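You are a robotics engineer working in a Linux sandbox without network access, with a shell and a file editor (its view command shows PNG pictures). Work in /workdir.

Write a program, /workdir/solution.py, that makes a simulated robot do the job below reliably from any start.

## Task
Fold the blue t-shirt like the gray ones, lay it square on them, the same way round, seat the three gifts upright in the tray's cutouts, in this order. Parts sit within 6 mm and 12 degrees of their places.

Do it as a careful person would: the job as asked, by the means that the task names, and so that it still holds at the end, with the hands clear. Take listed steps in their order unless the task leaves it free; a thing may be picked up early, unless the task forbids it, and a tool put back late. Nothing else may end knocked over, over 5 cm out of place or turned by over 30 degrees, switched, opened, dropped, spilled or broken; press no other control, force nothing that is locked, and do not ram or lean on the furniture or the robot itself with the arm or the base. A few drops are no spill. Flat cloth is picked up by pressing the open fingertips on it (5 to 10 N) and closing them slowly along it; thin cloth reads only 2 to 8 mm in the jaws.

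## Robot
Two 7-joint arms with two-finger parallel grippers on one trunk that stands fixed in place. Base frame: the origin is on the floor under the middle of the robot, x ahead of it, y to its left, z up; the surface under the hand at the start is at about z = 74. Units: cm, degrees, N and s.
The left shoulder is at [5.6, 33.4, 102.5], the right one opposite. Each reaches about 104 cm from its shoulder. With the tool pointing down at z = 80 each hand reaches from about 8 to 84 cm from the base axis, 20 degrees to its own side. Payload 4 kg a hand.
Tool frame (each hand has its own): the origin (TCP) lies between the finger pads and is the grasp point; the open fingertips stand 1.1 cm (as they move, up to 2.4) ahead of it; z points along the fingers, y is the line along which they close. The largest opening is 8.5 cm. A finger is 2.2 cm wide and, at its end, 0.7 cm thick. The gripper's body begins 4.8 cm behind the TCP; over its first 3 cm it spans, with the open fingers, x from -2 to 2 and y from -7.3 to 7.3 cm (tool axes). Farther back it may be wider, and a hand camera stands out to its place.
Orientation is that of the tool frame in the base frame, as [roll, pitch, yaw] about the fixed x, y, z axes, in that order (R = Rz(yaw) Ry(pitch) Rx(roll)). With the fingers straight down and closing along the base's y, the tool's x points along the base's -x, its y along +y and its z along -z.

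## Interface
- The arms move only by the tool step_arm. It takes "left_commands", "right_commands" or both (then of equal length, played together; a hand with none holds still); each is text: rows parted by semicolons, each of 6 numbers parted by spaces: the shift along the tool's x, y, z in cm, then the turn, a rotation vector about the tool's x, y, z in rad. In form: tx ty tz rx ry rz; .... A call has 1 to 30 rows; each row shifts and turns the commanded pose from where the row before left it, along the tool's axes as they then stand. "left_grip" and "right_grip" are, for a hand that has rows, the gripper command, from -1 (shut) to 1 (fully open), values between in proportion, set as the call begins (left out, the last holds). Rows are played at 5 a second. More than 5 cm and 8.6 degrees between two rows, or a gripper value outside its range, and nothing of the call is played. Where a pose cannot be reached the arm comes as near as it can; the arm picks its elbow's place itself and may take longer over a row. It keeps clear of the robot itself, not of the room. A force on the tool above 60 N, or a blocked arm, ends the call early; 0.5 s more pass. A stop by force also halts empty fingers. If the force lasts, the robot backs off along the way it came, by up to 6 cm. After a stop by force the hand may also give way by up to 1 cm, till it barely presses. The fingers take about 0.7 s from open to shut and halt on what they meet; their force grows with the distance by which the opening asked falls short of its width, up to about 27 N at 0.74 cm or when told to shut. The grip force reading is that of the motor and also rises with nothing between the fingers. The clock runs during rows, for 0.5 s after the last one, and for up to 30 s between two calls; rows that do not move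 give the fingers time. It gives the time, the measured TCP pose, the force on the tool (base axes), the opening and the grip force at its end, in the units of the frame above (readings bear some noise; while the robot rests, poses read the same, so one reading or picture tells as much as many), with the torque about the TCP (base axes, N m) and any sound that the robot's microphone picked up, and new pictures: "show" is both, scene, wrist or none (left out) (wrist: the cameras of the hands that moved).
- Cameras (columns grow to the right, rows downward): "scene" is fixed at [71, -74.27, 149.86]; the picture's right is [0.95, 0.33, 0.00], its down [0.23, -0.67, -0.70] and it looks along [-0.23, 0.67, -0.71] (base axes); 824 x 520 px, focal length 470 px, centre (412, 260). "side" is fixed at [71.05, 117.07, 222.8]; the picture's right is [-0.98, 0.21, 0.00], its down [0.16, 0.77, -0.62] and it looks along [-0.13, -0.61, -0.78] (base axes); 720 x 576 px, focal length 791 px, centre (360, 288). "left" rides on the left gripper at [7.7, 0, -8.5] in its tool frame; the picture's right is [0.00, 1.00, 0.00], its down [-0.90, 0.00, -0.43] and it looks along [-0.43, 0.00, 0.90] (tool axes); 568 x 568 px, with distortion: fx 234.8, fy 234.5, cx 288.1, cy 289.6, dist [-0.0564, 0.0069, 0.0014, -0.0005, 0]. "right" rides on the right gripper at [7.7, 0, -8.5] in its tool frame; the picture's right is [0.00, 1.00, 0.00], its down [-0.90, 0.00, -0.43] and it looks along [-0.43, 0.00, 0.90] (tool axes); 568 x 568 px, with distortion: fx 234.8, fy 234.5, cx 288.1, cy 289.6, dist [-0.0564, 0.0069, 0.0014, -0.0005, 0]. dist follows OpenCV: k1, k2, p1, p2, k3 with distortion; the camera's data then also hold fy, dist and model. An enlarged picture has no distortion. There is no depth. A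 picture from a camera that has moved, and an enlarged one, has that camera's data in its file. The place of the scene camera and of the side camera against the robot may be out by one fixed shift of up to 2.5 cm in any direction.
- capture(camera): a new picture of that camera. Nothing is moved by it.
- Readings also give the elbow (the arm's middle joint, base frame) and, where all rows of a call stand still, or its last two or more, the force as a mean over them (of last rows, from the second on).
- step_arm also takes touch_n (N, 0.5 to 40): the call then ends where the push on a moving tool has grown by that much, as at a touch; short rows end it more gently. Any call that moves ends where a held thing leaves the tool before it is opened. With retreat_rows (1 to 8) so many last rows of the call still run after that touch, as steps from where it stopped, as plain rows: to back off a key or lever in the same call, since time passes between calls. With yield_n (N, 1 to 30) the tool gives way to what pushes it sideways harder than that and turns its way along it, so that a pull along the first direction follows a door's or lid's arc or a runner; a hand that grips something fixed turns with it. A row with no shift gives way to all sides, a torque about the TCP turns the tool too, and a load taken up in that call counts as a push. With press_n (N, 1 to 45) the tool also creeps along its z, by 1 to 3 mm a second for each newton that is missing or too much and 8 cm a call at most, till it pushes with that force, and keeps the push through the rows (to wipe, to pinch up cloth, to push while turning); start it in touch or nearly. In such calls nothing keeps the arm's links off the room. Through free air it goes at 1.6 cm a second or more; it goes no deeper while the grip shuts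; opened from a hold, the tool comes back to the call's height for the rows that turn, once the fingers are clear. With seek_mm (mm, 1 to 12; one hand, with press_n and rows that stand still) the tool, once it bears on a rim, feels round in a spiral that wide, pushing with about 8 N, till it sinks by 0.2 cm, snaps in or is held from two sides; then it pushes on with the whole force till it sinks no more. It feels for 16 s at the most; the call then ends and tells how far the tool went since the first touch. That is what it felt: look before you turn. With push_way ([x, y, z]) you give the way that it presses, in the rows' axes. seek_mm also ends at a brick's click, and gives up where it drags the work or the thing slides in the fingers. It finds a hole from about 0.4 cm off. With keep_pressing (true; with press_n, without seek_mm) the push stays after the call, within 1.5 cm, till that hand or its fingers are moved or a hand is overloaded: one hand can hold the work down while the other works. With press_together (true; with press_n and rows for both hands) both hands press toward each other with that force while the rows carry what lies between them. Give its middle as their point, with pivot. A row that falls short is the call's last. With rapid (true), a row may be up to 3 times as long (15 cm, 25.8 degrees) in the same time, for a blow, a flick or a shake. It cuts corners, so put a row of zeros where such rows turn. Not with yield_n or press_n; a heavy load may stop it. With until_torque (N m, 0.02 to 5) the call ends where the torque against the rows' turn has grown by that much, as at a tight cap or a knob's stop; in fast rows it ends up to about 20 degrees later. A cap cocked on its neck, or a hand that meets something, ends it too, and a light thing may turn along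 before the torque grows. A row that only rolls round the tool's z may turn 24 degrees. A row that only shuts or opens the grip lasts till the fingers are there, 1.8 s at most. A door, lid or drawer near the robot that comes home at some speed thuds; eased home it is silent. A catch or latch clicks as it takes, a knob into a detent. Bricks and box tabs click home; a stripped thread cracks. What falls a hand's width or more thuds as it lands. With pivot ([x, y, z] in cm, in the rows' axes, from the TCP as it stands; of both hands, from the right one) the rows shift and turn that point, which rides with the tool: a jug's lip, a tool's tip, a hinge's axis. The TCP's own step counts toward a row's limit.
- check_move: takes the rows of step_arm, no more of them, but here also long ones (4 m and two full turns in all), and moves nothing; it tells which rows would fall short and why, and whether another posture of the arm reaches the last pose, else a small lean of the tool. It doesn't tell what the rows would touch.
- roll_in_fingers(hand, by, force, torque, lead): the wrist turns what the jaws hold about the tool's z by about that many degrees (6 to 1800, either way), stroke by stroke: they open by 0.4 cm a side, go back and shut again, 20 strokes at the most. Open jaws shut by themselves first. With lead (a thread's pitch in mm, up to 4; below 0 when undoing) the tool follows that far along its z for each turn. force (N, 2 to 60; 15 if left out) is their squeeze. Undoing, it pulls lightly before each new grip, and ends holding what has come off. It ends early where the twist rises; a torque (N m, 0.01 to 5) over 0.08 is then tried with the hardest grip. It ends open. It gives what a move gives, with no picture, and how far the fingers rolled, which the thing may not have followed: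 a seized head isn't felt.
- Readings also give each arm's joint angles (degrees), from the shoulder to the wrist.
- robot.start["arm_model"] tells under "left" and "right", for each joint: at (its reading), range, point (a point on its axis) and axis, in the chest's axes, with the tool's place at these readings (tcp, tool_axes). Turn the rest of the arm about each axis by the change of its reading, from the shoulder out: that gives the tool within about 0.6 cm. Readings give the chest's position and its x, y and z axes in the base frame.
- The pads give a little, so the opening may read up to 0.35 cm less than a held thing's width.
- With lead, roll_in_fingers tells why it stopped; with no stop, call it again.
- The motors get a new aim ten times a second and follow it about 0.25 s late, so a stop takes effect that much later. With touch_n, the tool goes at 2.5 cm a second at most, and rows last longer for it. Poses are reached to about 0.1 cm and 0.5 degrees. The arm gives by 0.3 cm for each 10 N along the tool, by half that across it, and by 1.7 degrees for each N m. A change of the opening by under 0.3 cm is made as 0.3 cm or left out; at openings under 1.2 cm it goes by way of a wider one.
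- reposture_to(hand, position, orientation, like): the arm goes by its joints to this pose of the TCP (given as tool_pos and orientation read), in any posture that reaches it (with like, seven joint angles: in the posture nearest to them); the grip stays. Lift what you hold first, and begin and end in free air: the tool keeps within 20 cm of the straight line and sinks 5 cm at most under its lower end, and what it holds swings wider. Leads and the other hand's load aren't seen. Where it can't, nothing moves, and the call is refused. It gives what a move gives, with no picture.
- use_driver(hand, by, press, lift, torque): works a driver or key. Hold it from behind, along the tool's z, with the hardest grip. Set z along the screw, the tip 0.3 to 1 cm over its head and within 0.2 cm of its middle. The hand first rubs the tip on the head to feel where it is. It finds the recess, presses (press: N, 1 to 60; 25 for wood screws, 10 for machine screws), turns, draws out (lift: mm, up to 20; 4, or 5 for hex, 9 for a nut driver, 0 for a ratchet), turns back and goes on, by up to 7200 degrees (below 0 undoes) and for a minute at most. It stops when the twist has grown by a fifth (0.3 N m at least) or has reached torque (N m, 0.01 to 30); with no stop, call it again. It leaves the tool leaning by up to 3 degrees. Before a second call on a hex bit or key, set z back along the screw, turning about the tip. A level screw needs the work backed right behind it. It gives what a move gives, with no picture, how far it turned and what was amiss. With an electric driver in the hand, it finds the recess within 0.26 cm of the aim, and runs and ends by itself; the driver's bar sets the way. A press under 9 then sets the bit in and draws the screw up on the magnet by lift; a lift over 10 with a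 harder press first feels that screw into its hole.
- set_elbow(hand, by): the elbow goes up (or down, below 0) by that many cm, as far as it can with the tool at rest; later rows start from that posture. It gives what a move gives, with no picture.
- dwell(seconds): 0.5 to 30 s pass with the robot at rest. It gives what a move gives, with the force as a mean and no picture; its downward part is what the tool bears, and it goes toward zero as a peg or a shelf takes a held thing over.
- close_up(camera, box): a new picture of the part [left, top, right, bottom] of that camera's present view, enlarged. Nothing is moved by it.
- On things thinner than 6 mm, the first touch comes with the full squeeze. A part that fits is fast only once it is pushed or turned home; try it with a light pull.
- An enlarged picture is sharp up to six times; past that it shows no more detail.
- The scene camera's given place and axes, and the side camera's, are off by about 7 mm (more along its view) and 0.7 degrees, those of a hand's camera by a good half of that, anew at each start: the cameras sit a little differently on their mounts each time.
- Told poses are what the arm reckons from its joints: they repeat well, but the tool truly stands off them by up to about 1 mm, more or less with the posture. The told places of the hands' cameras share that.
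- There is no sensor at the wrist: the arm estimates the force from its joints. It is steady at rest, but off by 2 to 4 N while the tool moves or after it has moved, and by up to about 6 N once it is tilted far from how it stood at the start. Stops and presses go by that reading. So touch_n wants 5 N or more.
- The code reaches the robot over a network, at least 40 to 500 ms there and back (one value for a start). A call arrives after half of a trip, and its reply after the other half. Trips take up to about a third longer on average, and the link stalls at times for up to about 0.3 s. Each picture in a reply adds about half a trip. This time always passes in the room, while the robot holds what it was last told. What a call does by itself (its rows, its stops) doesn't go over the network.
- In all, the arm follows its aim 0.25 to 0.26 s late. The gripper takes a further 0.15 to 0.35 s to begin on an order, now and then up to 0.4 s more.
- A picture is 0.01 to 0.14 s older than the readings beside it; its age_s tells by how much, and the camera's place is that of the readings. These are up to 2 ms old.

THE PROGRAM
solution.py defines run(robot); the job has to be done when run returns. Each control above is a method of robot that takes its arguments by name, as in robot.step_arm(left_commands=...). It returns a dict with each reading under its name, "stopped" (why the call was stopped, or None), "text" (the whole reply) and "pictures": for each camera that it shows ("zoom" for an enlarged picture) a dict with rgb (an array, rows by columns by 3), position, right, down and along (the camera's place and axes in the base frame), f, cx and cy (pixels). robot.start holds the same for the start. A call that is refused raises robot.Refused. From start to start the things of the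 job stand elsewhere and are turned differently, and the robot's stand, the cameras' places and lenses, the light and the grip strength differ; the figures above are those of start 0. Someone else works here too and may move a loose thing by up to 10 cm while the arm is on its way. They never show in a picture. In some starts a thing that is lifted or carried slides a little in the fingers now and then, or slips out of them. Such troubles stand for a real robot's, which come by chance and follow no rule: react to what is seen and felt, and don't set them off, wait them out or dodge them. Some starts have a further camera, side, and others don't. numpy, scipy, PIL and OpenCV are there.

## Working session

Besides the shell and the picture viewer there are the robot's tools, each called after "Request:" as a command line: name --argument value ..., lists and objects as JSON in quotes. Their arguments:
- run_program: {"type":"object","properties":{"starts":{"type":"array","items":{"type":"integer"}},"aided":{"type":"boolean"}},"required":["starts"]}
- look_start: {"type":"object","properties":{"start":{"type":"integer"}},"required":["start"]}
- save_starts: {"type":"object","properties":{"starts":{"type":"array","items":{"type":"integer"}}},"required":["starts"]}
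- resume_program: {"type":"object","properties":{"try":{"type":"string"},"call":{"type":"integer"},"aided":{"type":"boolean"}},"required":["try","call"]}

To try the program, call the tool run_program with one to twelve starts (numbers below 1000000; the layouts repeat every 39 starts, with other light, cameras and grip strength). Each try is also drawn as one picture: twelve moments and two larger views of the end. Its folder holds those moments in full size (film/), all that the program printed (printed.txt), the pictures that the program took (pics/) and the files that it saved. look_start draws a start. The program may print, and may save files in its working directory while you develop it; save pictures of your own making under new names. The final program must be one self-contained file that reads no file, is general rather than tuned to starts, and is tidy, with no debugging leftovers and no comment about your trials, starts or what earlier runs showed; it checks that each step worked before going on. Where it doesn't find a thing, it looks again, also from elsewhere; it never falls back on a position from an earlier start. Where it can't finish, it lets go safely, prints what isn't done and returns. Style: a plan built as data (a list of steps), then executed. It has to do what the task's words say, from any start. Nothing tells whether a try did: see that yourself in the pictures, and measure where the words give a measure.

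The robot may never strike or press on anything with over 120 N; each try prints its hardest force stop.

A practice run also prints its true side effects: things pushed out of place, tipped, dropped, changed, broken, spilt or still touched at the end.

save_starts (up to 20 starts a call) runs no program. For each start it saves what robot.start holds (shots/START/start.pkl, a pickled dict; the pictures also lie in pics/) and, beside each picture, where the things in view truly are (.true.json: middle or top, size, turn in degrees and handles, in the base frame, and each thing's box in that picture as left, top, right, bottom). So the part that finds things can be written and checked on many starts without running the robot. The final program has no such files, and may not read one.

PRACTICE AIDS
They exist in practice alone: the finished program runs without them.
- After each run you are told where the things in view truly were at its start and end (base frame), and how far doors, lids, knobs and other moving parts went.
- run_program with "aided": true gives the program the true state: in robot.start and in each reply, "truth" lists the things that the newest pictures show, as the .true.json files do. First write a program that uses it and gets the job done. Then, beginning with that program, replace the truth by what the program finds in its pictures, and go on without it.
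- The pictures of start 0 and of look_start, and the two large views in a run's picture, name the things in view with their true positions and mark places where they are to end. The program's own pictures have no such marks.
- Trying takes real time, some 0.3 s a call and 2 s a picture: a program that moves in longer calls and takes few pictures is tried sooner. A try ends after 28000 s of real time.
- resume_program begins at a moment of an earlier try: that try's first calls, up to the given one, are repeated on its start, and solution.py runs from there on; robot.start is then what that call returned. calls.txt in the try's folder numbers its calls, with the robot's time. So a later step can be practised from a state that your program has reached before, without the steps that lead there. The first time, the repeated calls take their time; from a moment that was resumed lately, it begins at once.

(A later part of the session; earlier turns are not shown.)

View /tmp/m.png

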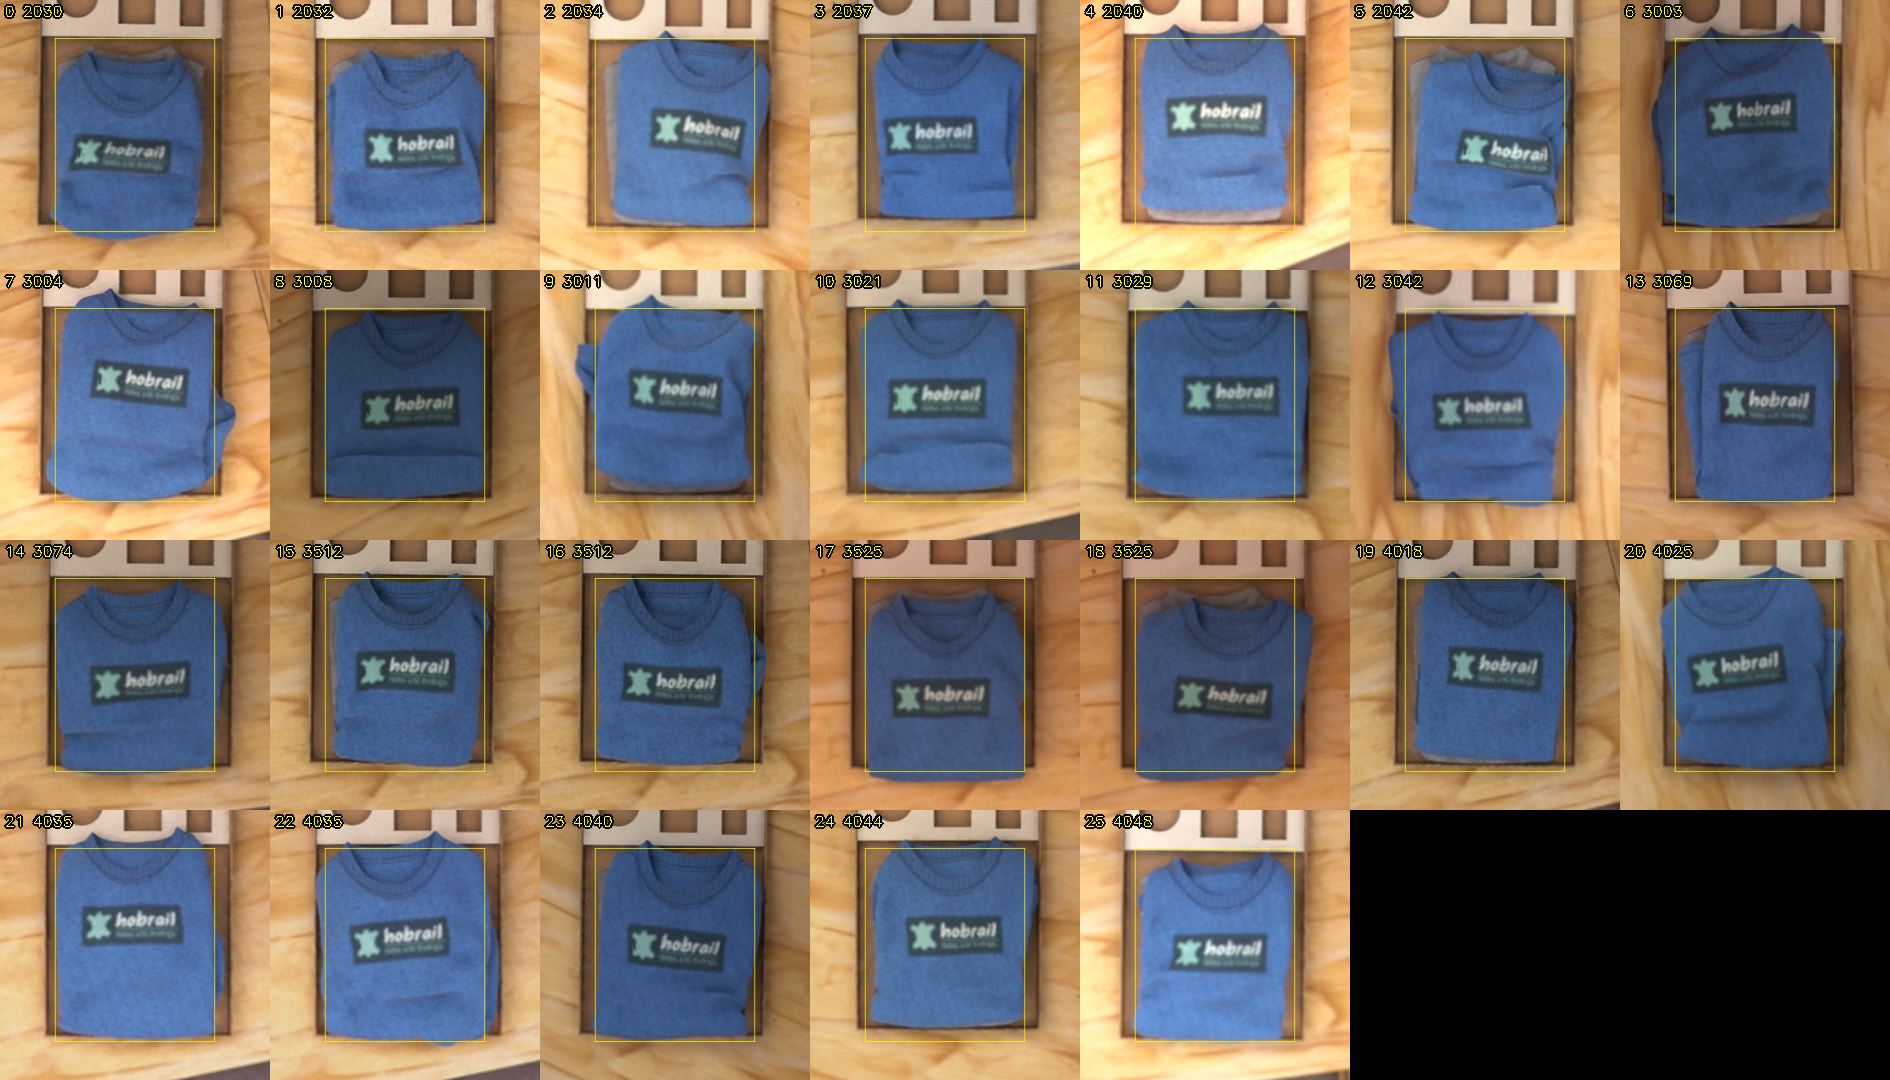

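```bash
cd /workdir; ls; wc -l src/*.py; cat src/g_fold.py
```

```text
__pycache__
brief.py
build.py
dev.py
drawing.py
e1.py
e2.py
edge.py
edge2.py
ev.py
exp.py
exp_full.py
fake.py
fin.py
final.py
flats.py
gdata.py
geo.py
gl.py
hooks.py
kin.py
laid.py
lib0.py
looks.py
m18.py
mont.py
nears.py
off.py
pics
runs
shots
sides.py
skew.py
skew2.py
skew3.py
solution.py
src
start0
stub.py
sub.py
t1.py
t10.py
t11.py
t12.py
t13.py
t14.py
t15.py
t2.py
t3.py
t4.py
t5.py
t6.py
t7.py
t8.py
t9.py
truth.py
v
v1.py
  305 src/a_core.py
  151 src/b_view.py
  102 src/c_table.py
  119 src/d_shirt.py
  137 src/d_things.py
  156 src/e_cloth.py
  121 src/f_job.py
  329 src/g_fold.py
  244 src/h_gifts.py
   68 src/i_plan.py
 1732 total
# ---------------------------------------------------------------- spreading the shirt

HANG_HEIGHT = TABLE + 46.0
SLACK_HEM = 28.8            # the hands let the hem go at this distance, so that it does not spring aside
FINGER_ROOM = 3.2           # a pinch keeps this far from the tray, the board and the gifts


def inner_points(job):
    return job.shirt.chart.xy[ndimage.binary_erosion(job.shirt.mask, job.shirt.chart.disc(1.5))]


def nearest_point(job, xy):
    return min(inner_points(job), key=lambda point: dist(point, xy))


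def clear_point(job, xy, farthest=3.5):
    """This point of the shirt or, where that leaves the fingers no room, the nearest one that does; else None."""
    points = np.vstack([xy, inner_points(job)])
    gaps = np.where(job.room.clearance(points) >= FINGER_ROOM, np.linalg.norm(points - xy, axis=1), np.inf)
    return points[gaps.argmin()] if gaps.min() < farthest else None


def corner_spot(job, corner):
    xy = clear_point(job, corner.inside(1.8))
    return None if xy is None else Spot(xy, bearing(corner.inward) + 90)


def either_way(first, second):
    return [{"left": first, "right": second}, {"left": second, "right": first}]


def hang_up(job, poses, longest, hover):
    """Pinches two points and holds the shirt up by them, taut, above the near end of the work place."""
    job.cloth.pinch(poses, job.shirt.middle, hover=hover)
    line = Line(job.cloth)
    above = np.minimum((line.middle[:2] + job.shirt.middle) / 2, [56, 90])
    line.carry([line.middle + [0, 0, 6], at(above, HANG_HEIGHT - 8)], step=4.5)
    line.carry([at((above + job.work.to_base([8, 0])) / 2, HANG_HEIGHT + 3), at(job.work.to_base([8, 0]), HANG_HEIGHT)],
               heading=job.work.angle, step=4.5)
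    line.stretch(longest)
    return line


def hang_by_hem(job, hem, left_corner=None):
    first, second, frame = hem
    spots = [Spot(clear_point(job, corner.xy + 1.6 * unit(frame.origin - corner.xy) + 0.9 * way(frame.angle), np.inf),
                  frame.angle, care=0.5) for corner in (first, second)]
    choices = either_way(*spots)
    if left_corner is not None:
        choices = [min(choices, key=lambda choice: dist(choice["left"].xy, left_corner))]
    else:
        choices = [choice for choice in choices if choice["left"].xy[1] > choice["right"].xy[1] - 10]
    turn = job.work.angle - wrap(bearing(choices[0]["left"].xy - choices[0]["right"].xy) - 90)
    return hang_up(job, job.cloth.plan_pinch(choices, turn=turn if len(choices) == 1 else 0.0), SHIRT_WIDTH + 2, 7.0)


def lay_flat(job, line):
    """Draws the hanging shirt out over the work place, collar first."""
    end = SHIRT_LENGTH - 2.0
    line.carry([at(job.work.to_base([u, 0]), TABLE + z)
                for u, z in ((-4, 45), (-4, 42), (14.5, 21), (end - 5.5, 5), (end, 1.3))],
               half=min(line.half, SLACK_HEM / 2), step=3.5)
    job.cloth.release(HANDS)


def lay_sideways(job, line):
    """Puts the hem down across the work place, so that the hands can swap corners; returns the right hand's corner."""
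    towards = -1.0 if job.work.origin[1] > 0 else 1.0
    line.carry([at(job.work.to_base([20, -11 * towards]), HANG_HEIGHT - 1)], heading=job.work.angle + 90 * towards)
    line.carry([at(job.work.to_base([20, v * towards]), TABLE + z) for v, z in ((-6, 30), (0, 12), (9, 4), (13, 1.5))])
    corner = job.cloth.tip("right")[:2]
    job.cloth.release(HANDS)
    return corner


def shake_out(job, corners):
    """Hangs the shirt up by two corners and lays it down again; returns where these have come to lie."""
    choices = [choice for choice in either_way(*(corner_spot(job, corner) for corner in corners))
               if choice["left"].xy[1] > choice["right"].xy[1] - 6]
    poses = job.cloth.plan_pinch(choices)
    if max(np.linalg.norm(pose.lean) for pose in poses.values()) > 37:
        raise OutOfReach("the corners are out of reach")
    line = hang_up(job, poses, 52.0, 14.0)
    line.carry([at(job.work.to_base([u, 0]), TABLE + z) for u, z in ((0, 42), (10, 26), (30, 10))])
    line.carry([at(job.work.to_base([41, 0]), TABLE + 2.5)], half=min(line.half, 15.0))
    places = [job.cloth.tip(hand)[:2] for hand in HANDS]
    job.cloth.release(HANDS)
    return places


def fetch(job, corners):
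    """Lifts the shirt clear by one point, a corner if it can, and draws it out across the work place."""
    z = TABLE + 0.1
    if corners:
        spot = corner_spot(job, min(sharpest(corners), key=lambda corner: dist(corner.xy, job.work.origin)))
    else:
        spot = Spot(clear_point(job, nearest_point(job, job.work.origin), np.inf), 0.0, care=0.0)
    if spot.xy is None:
        spot = Spot(nearest_point(job, job.tray.to_base(np.subtract(PILE_MIDDLE, (7, 0)))), job.tray.angle)
        z = PILE_TOP + 0.5
    hand = "left" if spot.xy[1] > job.work.origin[1] else "right"
    job.park([other(hand)])
    poses = job.cloth.plan_pinch([{hand: spot}], z)
    job.cloth.pinch(poses, job.shirt.middle, hover=14.0)
    above = np.minimum(job.shirt.middle, [52, 90])
    points = [job.cloth.tip(hand) + [0, 0, 8], at(above, TABLE + 45), at(above, TABLE + 60)]
    points += [at(job.work.to_base([u, v * SIDE[hand]]), TABLE + z)
               for u, v, z in ((8, 8, 60), (1, -12, 55), (3, -11, 46), (24, 0, 22), (45, 11, 2))]
    job.cloth.carry({hand: [(point, poses[hand].yaw) for point in points]}, step=4.5)
    job.cloth.release([hand])


def sharpest(corners):
    ranked = sorted(corners, key=lambda corner: -corner.sharpness)
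    return ranked[:2] + [corner for corner in ranked[2:] if corner.sharpness > 63]


def pick_corners(corners, laid):
    """The two sharp corners farthest apart; or, after a pair was tried, the corner that hung lowest and its opposite."""
    if laid is None:
        return max(combinations(sharpest(corners), 2), key=lambda pair: dist(pair[0].xy, pair[1].xy))
    across = way(bearing(laid[0] - laid[1]) + 90)
    new = max(corners, key=lambda corner: abs((corner.xy - laid[0]) @ across) + 0.1 * corner.sharpness)
    far = max(laid, key=lambda place: dist(place, new.xy))
    return new, min((corner for corner in corners if corner is not new),
                    key=lambda corner: dist(corner.xy, far) - 0.03 * corner.sharpness)


def spread_shirt(job):
    """Brings the shirt flat and face down into the work place, collar towards the robot."""
    laid = left_corner = None
    hem_tries, two_handed = 0, True
    for _ in range(18):
        shirt = job.look_at_shirt()
        flat, face_up = shirt.flat(1.4 + 0.3 * hem_tries), shirt.print_area > 5
        in_place = flat and abs(wrap(flat[0].angle - job.work.angle)) < 20 and dist(flat[0].origin, job.work.origin) < 7
        if in_place and not face_up:
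            job.shirt_frame, job.shirt_length = flat
            job.spreads += 1
            return
        corners = [corner for corner in shirt.corners if corner_spot(job, corner)]
        hems = [hem for hem in shirt.hems() if two_handed and hem[0] in corners and hem[1] in corners]
        in_line = hems and abs(wrap(hems[0][2].angle + 180 - job.work.angle)) < 20
        in_middle = job.room.clearance(shirt.middle) > 0 and shirt.middle[1] > job.tray.origin[1]
        try:
            if in_line and face_up and shirt.area > 1150:
                left_corner, hem_tries = lay_sideways(job, hang_by_hem(job, hems[0])), 0
            elif hems and hem_tries < 3:
                hem_tries += 1
                lay_flat(job, hang_by_hem(job, hems[0], left_corner))
                laid = left_corner = None
            elif two_handed and in_middle and len(corners) > 1:
                hem_tries, left_corner = 0, None
                laid = shake_out(job, pick_corners(corners, laid))
            else:
                hem_tries, left_corner, laid = 0, None, None
                fetch(job, corners)
            job.shirt_xy, two_handed = job.work.to_base([21, 0]), True
        except Trouble as trouble:
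            print(f"spreading the shirt: {trouble}")
            put_shirt_down(job)
            laid = left_corner = None
            two_handed = not isinstance(trouble, OutOfReach)
    raise Trouble("the shirt does not lie flat")


def put_shirt_down(job):
    """Lowers whatever cloth the hands still hold onto the work place and lets go."""
    arms = job.arms
    holding = [hand for hand in HANDS if HELD_WIDTH < arms.width(hand) < 1.5]
    high = any(job.cloth.tip(hand)[2] > TABLE + 12 for hand in holding)
    if high and len(holding) == 1:
        hand = holding[0]
        job.park([other(hand)])
        points = [at(job.work.to_base([u, v * SIDE[hand]]), TABLE + z)
                  for u, v, z in ((10, 6, 58), (1, -12, 55), (3, -11, 46), (24, 0, 22), (45, 11, 2))]
        arms.move(arms.routes({hand: [(point, arms.aim[hand].yaw) for point in points]}, PINCH_AHEAD))
    elif high:
        arms.move(arms.routes({hand: [(at(job.work.to_base([u, 10 * SIDE[hand]]), TABLE + z), 0.0)
                                      for u, z in ((5, 45), (38, 3))] for hand in HANDS}, PINCH_AHEAD))
    job.cloth.release(HANDS)


# ---------------------------------------------------------------- folding the shirt

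HALF_CHEST, HALF_HEM = 8.5, 7.7             # the hem end is narrower, so that it stays hidden under the chest
FOLD_TAKES = {"right": 0.9, "left": 0.4}    # a fold lies this much farther in than midway between pinch and release
SPREADS = (1.7, 1.1)        # the folded shirt grows by this much in length and width when it is laid on the pile
EDGE_FALLS = 4.0            # the edge that stands in the jaws falls over by this much when it is let go


def expect(job, what, measured, wanted, allowed):
    """Checks a measure of the folded shirt; each time that it had to be spread out anew allows a little more."""
    off = np.max(np.abs(np.subtract(measured, wanted)))
    if off > allowed + 0.3 * (job.spreads - 1):
        raise Trouble(f"{what} is off by {off:.1f} cm")


def sleeve_spot(job, side):
    """The outermost point of the sleeve that leaves the fingers room, in the shirt's frame."""
    chart, frame = job.shirt.chart, job.shirt_frame
    xy = chart.xy[ndimage.binary_erosion(job.shirt.mask, chart.disc(2.6))]
    u, v = frame.to_local(xy).T
    merit = side * v - 0.25 * np.abs(u - 12.5) - 3 * np.maximum(FINGER_ROOM + 0.2 - job.room.clearance(xy), 0)
    return xy[np.argmax(np.where((u > 7) & (u < 20), merit, -np.inf))]


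def hem_spot(job, side):
    """A point just inside the hem's corner."""
    uv = job.shirt_frame.to_local(job.shirt.ring) * [1, side]
    corner = uv[np.argmax(uv.sum(1))]
    return clear_point(job, job.shirt_frame.to_base((corner - [1.6, 0.7]) * [1, side]), np.inf)


def fold_side(job, hand):
    """Folds the sleeve and the side that lie towards this hand in over the back."""
    side, frame, cloth = SIDE[hand], job.shirt_frame, job.cloth
    sleeve, hem = Spot(sleeve_spot(job, side), frame.angle + 90, 0.8), Spot(hem_spot(job, side), frame.angle + 90, 0.2)
    sleeve_goal, hem_goal = (
        at(frame.to_base(frame.to_local(spot.xy) * [1, -1] + [0, 2 * side * (half + FOLD_TAKES[hand])]), TABLE + z)
        for spot, half, z in ((sleeve, HALF_CHEST, 2.4 if hand == "left" else 1.6), (hem, HALF_HEM, 1.6)))
    poses = {}
    with suppress(OutOfReach):
        poses = cloth.plan_pinch(either_way(sleeve, hem))
    at_sleeve = min(poses, key=lambda each: dist(poses[each].p[:2], sleeve.xy), default=None)
    if (poses and abs(wrap(poses[at_sleeve].yaw - frame.angle, 180)) < 20
            and max(np.linalg.norm(pose.lean) for pose in poses.values()) < 33):
        cloth.pinch(poses, job.shirt.middle)
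        cloth.fold({at_sleeve: sleeve_goal, other(at_sleeve): hem_goal}, 0.62)
    else:
        for goal in (sleeve_goal, hem_goal):
            if goal is hem_goal:
                job.look_at_shirt(TABLE + 0.8)
            spot = sleeve if goal is sleeve_goal else Spot(hem_spot(job, side), hem.across, hem.care)
            job.park([other(hand)])
            cloth.pinch(cloth.plan_pinch([{hand: spot}]), job.shirt.middle)
            cloth.fold({hand: goal}, 0.62)
    edge = job.look_at_shirt(TABLE + 0.8).sides(frame, 6, job.shirt_length - 4)[hand == "left"]
    expect(job, f"the {hand} fold", edge[:18], side * HALF_CHEST, 2.0)
    expect(job, f"the {hand} fold's lower end", edge[18:], side * HALF_HEM, 3.0)


def check_strip(job):
    """Checks the width between both folds, and that the collar lies midway."""
    job.shirt_frame, _, width = job.shirt.squared(job.shirt_frame, 5, 24)
    expect(job, "the width", width, 2 * HALF_CHEST + 0.2, 1.4)
    expect(job, "the collar", job.shirt.neck(job.shirt_frame), 0.0, 1.5)


def end_spots(job, inset, **style):
    """A spot for each hand near the corners of the folded shirt's far end."""
    frame = job.shirt_frame
    u, v = frame.to_local(job.shirt.ring).T
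    edges = dict(zip(("right", "left"), np.percentile(v[u > u.max() - 6], [6, 94])))
    spots = {}
    for hand in HANDS:
        across = edges[hand] - SIDE[hand] * 2.1
        end = min(u[np.abs(v - across) < 0.7].max(), job.shirt_length + 0.5)
        spots[hand] = Spot(frame.to_base([end - inset, across]), frame.angle + 180, care=0.35, **style)
    return spots


def sticking_out(uv, length, width):
    """How far the points reach beyond a rectangle of that size round the origin."""
    return max(np.max(np.abs(uv) - [length / 2, width / 2]), 0.0)


def fold_hem_up(job):
    """Folds the lower part up over the back, to the length of the gray shirts."""
    frame, cloth = job.shirt_frame, job.cloth
    cloth.pinch(cloth.plan_pinch([end_spots(job, 1.4)]), job.shirt.middle, 4.0, thickness=0.2)
    held = {hand: frame.to_local(cloth.tip(hand)[:2]) for hand in HANDS}
    astray = np.mean([v for _, v in held.values()])
    cloth.fold({hand: at(frame.to_base([2 * (PILE_SIZE[0] + 1.1) - u, v - astray]), TABLE + 2.8)
                for hand, (u, v) in held.items()}, 0.72)
    shirt = job.look_at_shirt(TABLE + 1.6)
    job.shirt_frame, job.shirt_length, width = shirt.squared(frame, 6, 19)
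    uv = job.shirt_frame.to_local(shirt.ring) - [job.shirt_length / 2, 0]
    expect(job, "the folded size", (job.shirt_length, width), np.subtract(PILE_SIZE, SPREADS), 1.9)
    expect(job, "a loose end", sticking_out(uv, job.shirt_length, width), 0.0, 1.4)


def locate_pile(job):
    hand = job.hover(job.tray.origin, 110)
    view = job.eyes.view(hand)
    job.tray = find_tray([view])
    job.pile = find_pile(job.eyes.zoom_on(hand, job.tray.origin, 22), job.tray)


def stack_shirt(job):
    """Takes the folded shirt by its fold, so that it turns face up, and lays it on the pile, collar first."""
    locate_pile(job)
    frame, pile, cloth = job.shirt_frame, job.pile, job.cloth
    turn = wrap(pile.angle - frame.angle)
    cloth.pinch(cloth.plan_pinch([end_spots(job, 1.5, scoop=6)], TABLE + 0.3, turn), job.shirt.middle, 5.0,
                thickness=0.5)
    u = np.mean([frame.to_local(cloth.tip(hand)[:2])[0] for hand in HANDS])
    held = {hand: (frame.to_local(cloth.tip(hand)[:2])[1] + 0.2 * SIDE[hand], job.arms.aim[hand].yaw) for hand in HANDS}
    clear = PILE_TOP + 4.0
    cloth.carry({hand: [(at(frame.to_base([u * along, v]), z + u * up), yaw)
                        for along, up, z in ((0.9, 0.3, TABLE + 1), (0.55, 0.8, TABLE + 2), (0.4, 1, clear))]
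                 for hand, (v, yaw) in held.items()}, step=3.5)
    collar, drag = u + EDGE_FALLS - PILE_SIZE[0] / 2, 2.0
    Line(cloth).carry([at(pile.to_base([collar + drag, 0]), clear + u)], frame.angle + turn, step=3.5)
    cloth.carry({hand: [(at(pile.to_base([collar + drag * up - u * along, v]), PILE_TOP + 1.6 + u * up), yaw + turn)
                        for along, up in ((0, 1), (0.35, 0.72), (0.7, 0.36), (0.9, 0.12), (1, 0))]
                 for hand, (v, yaw) in held.items()}, step=2.5)
    cloth.release(HANDS, 5.0)
    job.shirt_xy = pile.origin


def smooth_shirt(job):
    """Pats down the corners by which the shirt was carried, and the chest."""
    pile = job.pile
    for u, v, z in ((2.3 - PILE_SIZE[0] / 2, 6.5, 0.7), (1.0, 5.5, 1.0)):
        job.cloth.pat({hand: Spot(pile.to_base([u, v * SIDE[hand]]), pile.angle + 180, care=0.35) for hand in HANDS},
                      PILE_TOP + z)


def check_stack(job):
    """Checks that the shirt lies face up, with its edges over those of the pile and its collar in the middle."""
    shirt, pile = job.look_at_shirt(PILE_TOP + 1.2), job.pile
    if shirt.print_area < 5:
        raise Trouble("the shirt does not lie face up")
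    frame, length, width = shirt.squared(Frame(pile.to_base([PILE_SIZE[0] / 2, 0]), pile.angle + 180), 6, 19)
    corners = pile.to_local(frame.to_base(rectangle(length, width) + [length / 2, 0]))
    expect(job, "the shirt's size", (length, width), PILE_SIZE, 2.5)
    expect(job, "a corner", corners, -rectangle(*PILE_SIZE), 2.5)
    expect(job, "a loose end", sticking_out(frame.to_local(shirt.ring) - [length / 2, 0], length, width), 0.0, 1.5)
```

```bash
cd /workdir; cat src/d_shirt.py; cat src/e_cloth.py
```

```text
# ---------------------------------------------------------------- seeing the shirt

SHIRT_LENGTH, SHIRT_WIDTH = 43.0, 31.2
SHIRT_BLUE = 1.05           # only the shirt is bluer than this
SHIRT_HALF = np.array([(1.0, 0), (0, 4.7), (4, 12.9), (6, 16.9), (11, 23.2), (17.8, 19.4), (18.3, 15.6), (43, 15.6)])


def shirt_outline(length=SHIRT_LENGTH, spacing=0.1):
    """The flat shirt's outline, u running from the collar to the hem."""
    return np.minimum(along_ring(np.vstack([SHIRT_HALF, SHIRT_HALF[:0:-1] * [1, -1]]), spacing), [length, np.inf])


@dataclass(eq=False)
class Corner:
    xy: np.ndarray
    inward: np.ndarray
    sharpness: float        # how far the outline turns here
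    index: int

    def inside(self, depth):
        return self.xy + depth * self.inward


class Shirt:
    """The blue shirt as it lies, seen from above."""

    def __init__(self, views, z=TABLE + 0.4):
        self.chart = chart = Chart(views, z, *SURVEYED, 4)
        core = chart.opened(chart.blue > SHIRT_BLUE, 0.7)
        near = cv2.dilate(core.astype(np.uint8), chart.disc(1.2)) > 0
        patches = chart.patches(chart.closed(near & (chart.blue > 0.7), 0.7), 60)
        if not patches:
            raise NotInView("the blue shirt is not in view")
        self.mask = ndimage.binary_fill_holes(patches[0])
        self.area = chart.area(self.mask)
        self.middle = chart.xy[self.mask].mean(0)
        self.whole = not (ndimage.binary_dilation(self.mask, iterations=2) & ~chart.seen).any()
        self.ring = chart.outline(self.mask)
        self.corners = self._corners()
        greener = chart.green > np.median(chart.green[self.mask]) + 0.1
        self.print_area = chart.area(chart.opened(greener & ndimage.binary_erosion(self.mask, iterations=3), 0.7))

    def _corners(self, reach=9):
        behind = self.ring - np.roll(self.ring, reach, axis=0)
        ahead = np.roll(self.ring, -reach, axis=0) - self.ring
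        turning = np.degrees(np.arctan2(behind[:, 0] * ahead[:, 1] - behind[:, 1] * ahead[:, 0],
                                        (behind * ahead).sum(1)))
        turning = ndimage.gaussian_filter1d(turning, 1.0, mode="wrap")
        peaks = (turning == ndimage.maximum_filter1d(turning, 2 * reach + 1, mode="wrap")) & (turning > 35)
        return [Corner(self.ring[k], unit(unit(ahead[k]) - unit(behind[k])), turning[k], k)
                for k in np.flatnonzero(peaks)]

    def edge(self, start, end):
        """The outline from one corner on to another."""
        return np.roll(self.ring, -start.index, axis=0)[:(end.index - start.index) % len(self.ring) + 1]

    def hems(self):
        """Pairs of corners with a straight edge of the hem's length between them and the flanks beside, best first."""
        found = []
        for a, b in permutations(self.corners, 2):
            length = dist(a.xy, b.xy)
            frame = Frame((a.xy + b.xy) / 2, bearing(b.xy - a.xy) + 90)
            bow = np.abs(frame.to_local(self.edge(a, b))[:, 0]).max()
            flanks = frame.to_local(self.ring[[a.index - 36, (b.index + 36) % len(self.ring)]])[:, 0].min()
            if abs(length - SHIRT_WIDTH) < 4.5 and bow < 2.5 and flanks > 6.3:
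                found.append((bow + 0.4 * abs(length - SHIRT_WIDTH) - 0.5 * flanks, a, b, frame))
        return [entry[1:] for entry in sorted(found, key=lambda entry: entry[0])]

    def fit(self, start, length):
        """The frame near `start` in which the flat shirt's body matches best, and how far off the worst twentieth is."""
        tree = cKDTree(shirt_outline(length))
        u, v = start.to_local(self.ring).T
        body = self.ring[(u > 21) | (np.abs(v) < 11)]

        def framed(x):
            return Frame(start.origin + x[:2], start.angle + x[2])

        def misses(x):
            return tree.query(framed(x).to_local(body))[0]

        best = optimize.minimize(lambda x: np.log1p((misses(x) / 0.7) ** 2).mean(), np.zeros(3), method="Nelder-Mead",
                                 options={"initial_simplex": np.vstack([np.zeros(3), np.diag([1.5, 1.5, 4.0])]),
                                          "xatol": 0.03, "fatol": 1e-3}).x
        return framed(best), float(np.percentile(misses(best), 95))

    def flat(self, allowed):
        """The frame from the collar's middle to the hem's, and the length, if the shirt lies spread out; else None."""
        for _, _, hem in self.hems():
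            length = hem.to_local(self.ring)[:, 0].max()
            frame, _ = self.fit(Frame(hem.to_base([length, 0]), wrap(hem.angle + 180)), length)
            frame, miss = self.fit(frame, length)
            u, v = frame.to_local(self.ring).T
            shoulders = min(v[u < 16].max(), -v[u < 16].min())
            if length > SHIRT_LENGTH - 4 and miss < allowed and shoulders > SHIRT_WIDTH / 2 - 0.5:
                neck = frame.to_base([0, self.neck(frame)])
                return Frame(neck, bearing(frame.to_base([length, 0]) - neck)), length
        return None

    def neck(self, frame):
        """How far the notch between the collar's two points lies to the left of the frame's axis."""
        u, v = frame.to_local(self.ring).T
        middles = np.arange(-4.0, 4.05, 0.1)
        tops = [np.where(np.abs(v - middles[:, None] - aside) < 0.3, u, 6.0).min(1) for aside in (-4.9, -2, 2, 4.9)]
        return float(middles[ndimage.gaussian_filter1d([-1, 1, 1, -1] @ np.array(tops), 3).argmax()])

    def sides(self, frame, start, end):
        """Where the outline lies to the right and to the left, at each cm from start to end along the frame."""
        u, v = frame.to_local(self.ring).T
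        near = np.abs(u - np.arange(start, end)[:, None]) < 0.5
        return np.where(near, v, SHIRT_WIDTH).min(1), np.where(near, v, -SHIRT_WIDTH).max(1)

    def squared(self, frame, start, end):
        """The frame at the collar that runs midway between the sides from start to end, the length and the width."""
        right, left = self.sides(frame, start, end)
        slope, offset = np.polyfit(np.arange(start, end), (left + right) / 2, 1)
        axis = Frame(frame.to_base([0, offset]), frame.angle + bearing([1, slope]))
        u, v = axis.to_local(self.ring).T
        far = np.median(u[(u > u.mean()) & (np.abs(v) <= np.percentile(np.abs(v), 30))])
        return Frame(axis.to_base([u.min(), 0]), axis.angle), far - u.min(), float(np.median(left - right))
# ---------------------------------------------------------------- handling cloth

PINCH_AHEAD = 2.4           # pinched cloth sits this far ahead of the TCP
HELD_WIDTH = 0.06           # shut jaws read less than this when they are empty


@dataclass
class Spot:
    """A place to pinch: the jaws should close along the direction `across`, the more strictly the higher `care`."""
    xy: np.ndarray
    across: float
    care: float = 0.1
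    scoop: float = 0.0      # the fingers lean this far towards `across`, so that the outer one reaches the table


def pinch_offers(hand, spot, z, turn):
    """Poses with the fingertips at height z beside the spot, from which the hand can still turn by `turn`."""
    heading, offers = outward(hand, spot.xy), []
    for swing in range(-180, 180, 15):
        yaw = heading + wrap(spot.across + 90 + swing - heading)
        if abs(yaw - heading) <= MOST_YAW:
            strain = max(abs(yaw - heading), abs(yaw + turn - heading))
            scoop = spot.scoop * (way(spot.across) @ way(yaw + 90)) * way(yaw + 90)
            for lean in (-20, -10, 0, 6, 12, 18, 24, 30, 36, 42):
                cost = spot.care * abs(wrap(swing, 180)) + 0.6 * abs(lean) + 0.03 * strain + max(strain - 110, 0) / 3
                tips = at(spot.xy, z + 1.1 * math.sin(math.radians(abs(lean))))
                offers.append((cost, Pose(tips, yaw, lean * way(yaw) + scoop, PINCH_AHEAD)))
    return offers


class Cloth:
    """Pinches cloth, carries it by its pinched points and lets it go."""

    def __init__(self, arms):
        self.arms = arms

    def tip(self, hand):
        return self.arms.aim[hand].point(PINCH_AHEAD)

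    def plan_pinch(self, choices, z=TABLE + 0.1, turn=0.0):
        """The best poses for one of the choices, each of which gives some hands a spot."""
        plans = []
        for spots in choices:
            offers = {hand: pinch_offers(hand, spots[hand], z, turn) if hand in spots else [(0.0, self.arms.aim[hand])]
                      for hand in HANDS}
            try:
                poses, cost = cheapest(offers)
            except OutOfReach:
                continue
            plans.append((cost, {hand: poses[hand] for hand in spots}))
        if not plans:
            raise OutOfReach("the cloth is out of reach")
        return min(plans, key=lambda plan: plan[0])[1]

    def _approach(self, poses, opening, hover):
        routes = self.arms.routes({hand: [(pose.raised(hover).p, pose.yaw)] for hand, pose in poses.items()})
        self.arms.go({hand: routes[hand][:-1] + [pose.raised(hover), pose.raised(3.0)]
                      for hand, pose in poses.items()}, {hand: opening for hand in poses})

    def pinch(self, poses, middle, opening=3.0, hover=5.0, thickness=HELD_WIDTH):
        """Pinches with each hand; one that gets less than that thickness tries again nearer to the cloth's middle."""
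        arms = self.arms
        self._approach(poses, opening, hover)
        self._press_and_shut(poses)
        thin = [hand for hand in poses if arms.width(hand) < thickness]
        if thin:
            again = {hand: poses[hand].shifted(at(0.8 * unit(middle - poses[hand].p[:2]), -0.2)) for hand in thin}
            arms.grip({hand: opening + 1.0 for hand in thin})
            arms.go({hand: [arms.aim[hand].raised(2.5), again[hand].raised(2.5)] for hand in thin})
            self._press_and_shut(again)
        self.check(poses)

    def _press_and_shut(self, poses):
        arms = self.arms
        if arms.move(poses, step=0.5, touch_n=15):
            for hand in poses:
                if arms.force(hand)[2] < 8:
                    arms.move({hand: poses[hand]}, step=0.5, touch_n=8)
        arms.grip({hand: 0.0 for hand in poses})

    def check(self, hands):
        for hand in hands:
            if self.arms.width(hand) < HELD_WIDTH:
                raise Trouble(f"the {hand} hand holds no cloth")

    def carry(self, paths, step=4.0, keep_lean=False):
        """Moves the pinched points along paths[hand], a list of (point, yaw)."""
        self.arms.go(self.arms.routes(paths, PINCH_AHEAD, keep_lean), step=step)
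        self.check(paths)

    def release(self, hands, opening=3.5):
        """Opens the jaws and goes straight up, so that cloth which clings to a finger falls back in its place."""
        arms = self.arms
        arms.grip({hand: opening for hand in hands})
        starts = {hand: arms.aim[hand] for hand in hands}
        rise = arms.routes({hand: [(at(start.p, max(start.p[2] + 6, TABLE + 26)), start.yaw)]
                            for hand, start in starts.items()}, keep_lean=True)
        arms.move({hand: [start.raised(2.0), start.raised(4.5)] + rise[hand] for hand, start in starts.items()})

    def pat(self, spots, z):
        """Presses the cloth down with the fingertips."""
        poses = self.plan_pinch([spots], z)
        self._approach(poses, 2.5, 8.0)
        self.arms.move(poses, step=0.5, touch_n=9)
        self.release(poses, 2.5)

    def fold(self, goals, height):
        """Takes each pinched point in an arc to goals[hand], and lets go."""
        paths = {}
        for hand, goal in goals.items():
            start = at(self.tip(hand)[:2], TABLE + 0.6)
            rise = height * dist(start[:2], goal[:2]) / 2
            paths[hand] = [(start + (goal - start) * (1 - way(angle)[0]) / 2 + [0, 0, rise * way(angle)[1]],
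                            self.arms.aim[hand].yaw) for angle in np.linspace(0, 180, 8)[1:]]
        self.carry(paths, step=3.0, keep_lean=True)
        self.release(goals)


class Line:
    """The line between both hands' pinches; its heading has the left hand on the left."""

    def __init__(self, cloth):
        self.cloth = cloth
        self._measure()

    def _measure(self):
        left, right = (self.cloth.tip(hand) for hand in HANDS)
        self.middle, self.half = (left + right) / 2, dist(left[:2], right[:2]) / 2
        self.heading = wrap(bearing(left - right) - 90)
        self.yaws = {hand: self.cloth.arms.aim[hand].yaw - self.heading for hand in HANDS}

    def _paths(self, legs):
        paths = {hand: [] for hand in HANDS}
        for middle, heading, half in legs:
            pieces = max(1, math.ceil(abs(heading - self.heading) / 25))
            for share in np.arange(1, pieces + 1) / pieces:
                place, angle, reach = (a + share * (b - a) for a, b in
                                       ((self.middle, middle), (self.heading, heading), (self.half, half)))
                for hand in HANDS:
                    paths[hand].append((place + at(SIDE[hand] * reach * way(angle + 90), 0), self.yaws[hand] + angle))
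            self.middle, self.heading, self.half = middle, heading, half
        return paths

    def carry(self, points, heading=None, half=None, step=4.0):
        """Takes the middle along the points; a new heading or length is taken up in the last leg."""
        last = (points[-1], self.heading if heading is None else heading, self.half if half is None else half)
        self.cloth.carry(self._paths([(point, self.heading, self.half) for point in points[:-1]] + [last]), step)

    def stretch(self, most):
        """Parts the hands till the cloth is taut, and eases it a little."""
        arms = self.cloth.arms
        arms.move(arms.routes(self._paths([(self.middle, self.heading, most / 2)]), PINCH_AHEAD, keep_lean=True),
                  step=0.5, touch_n=6)
        self._measure()
        self.cloth.check(HANDS)
        self.half -= 0.7
```

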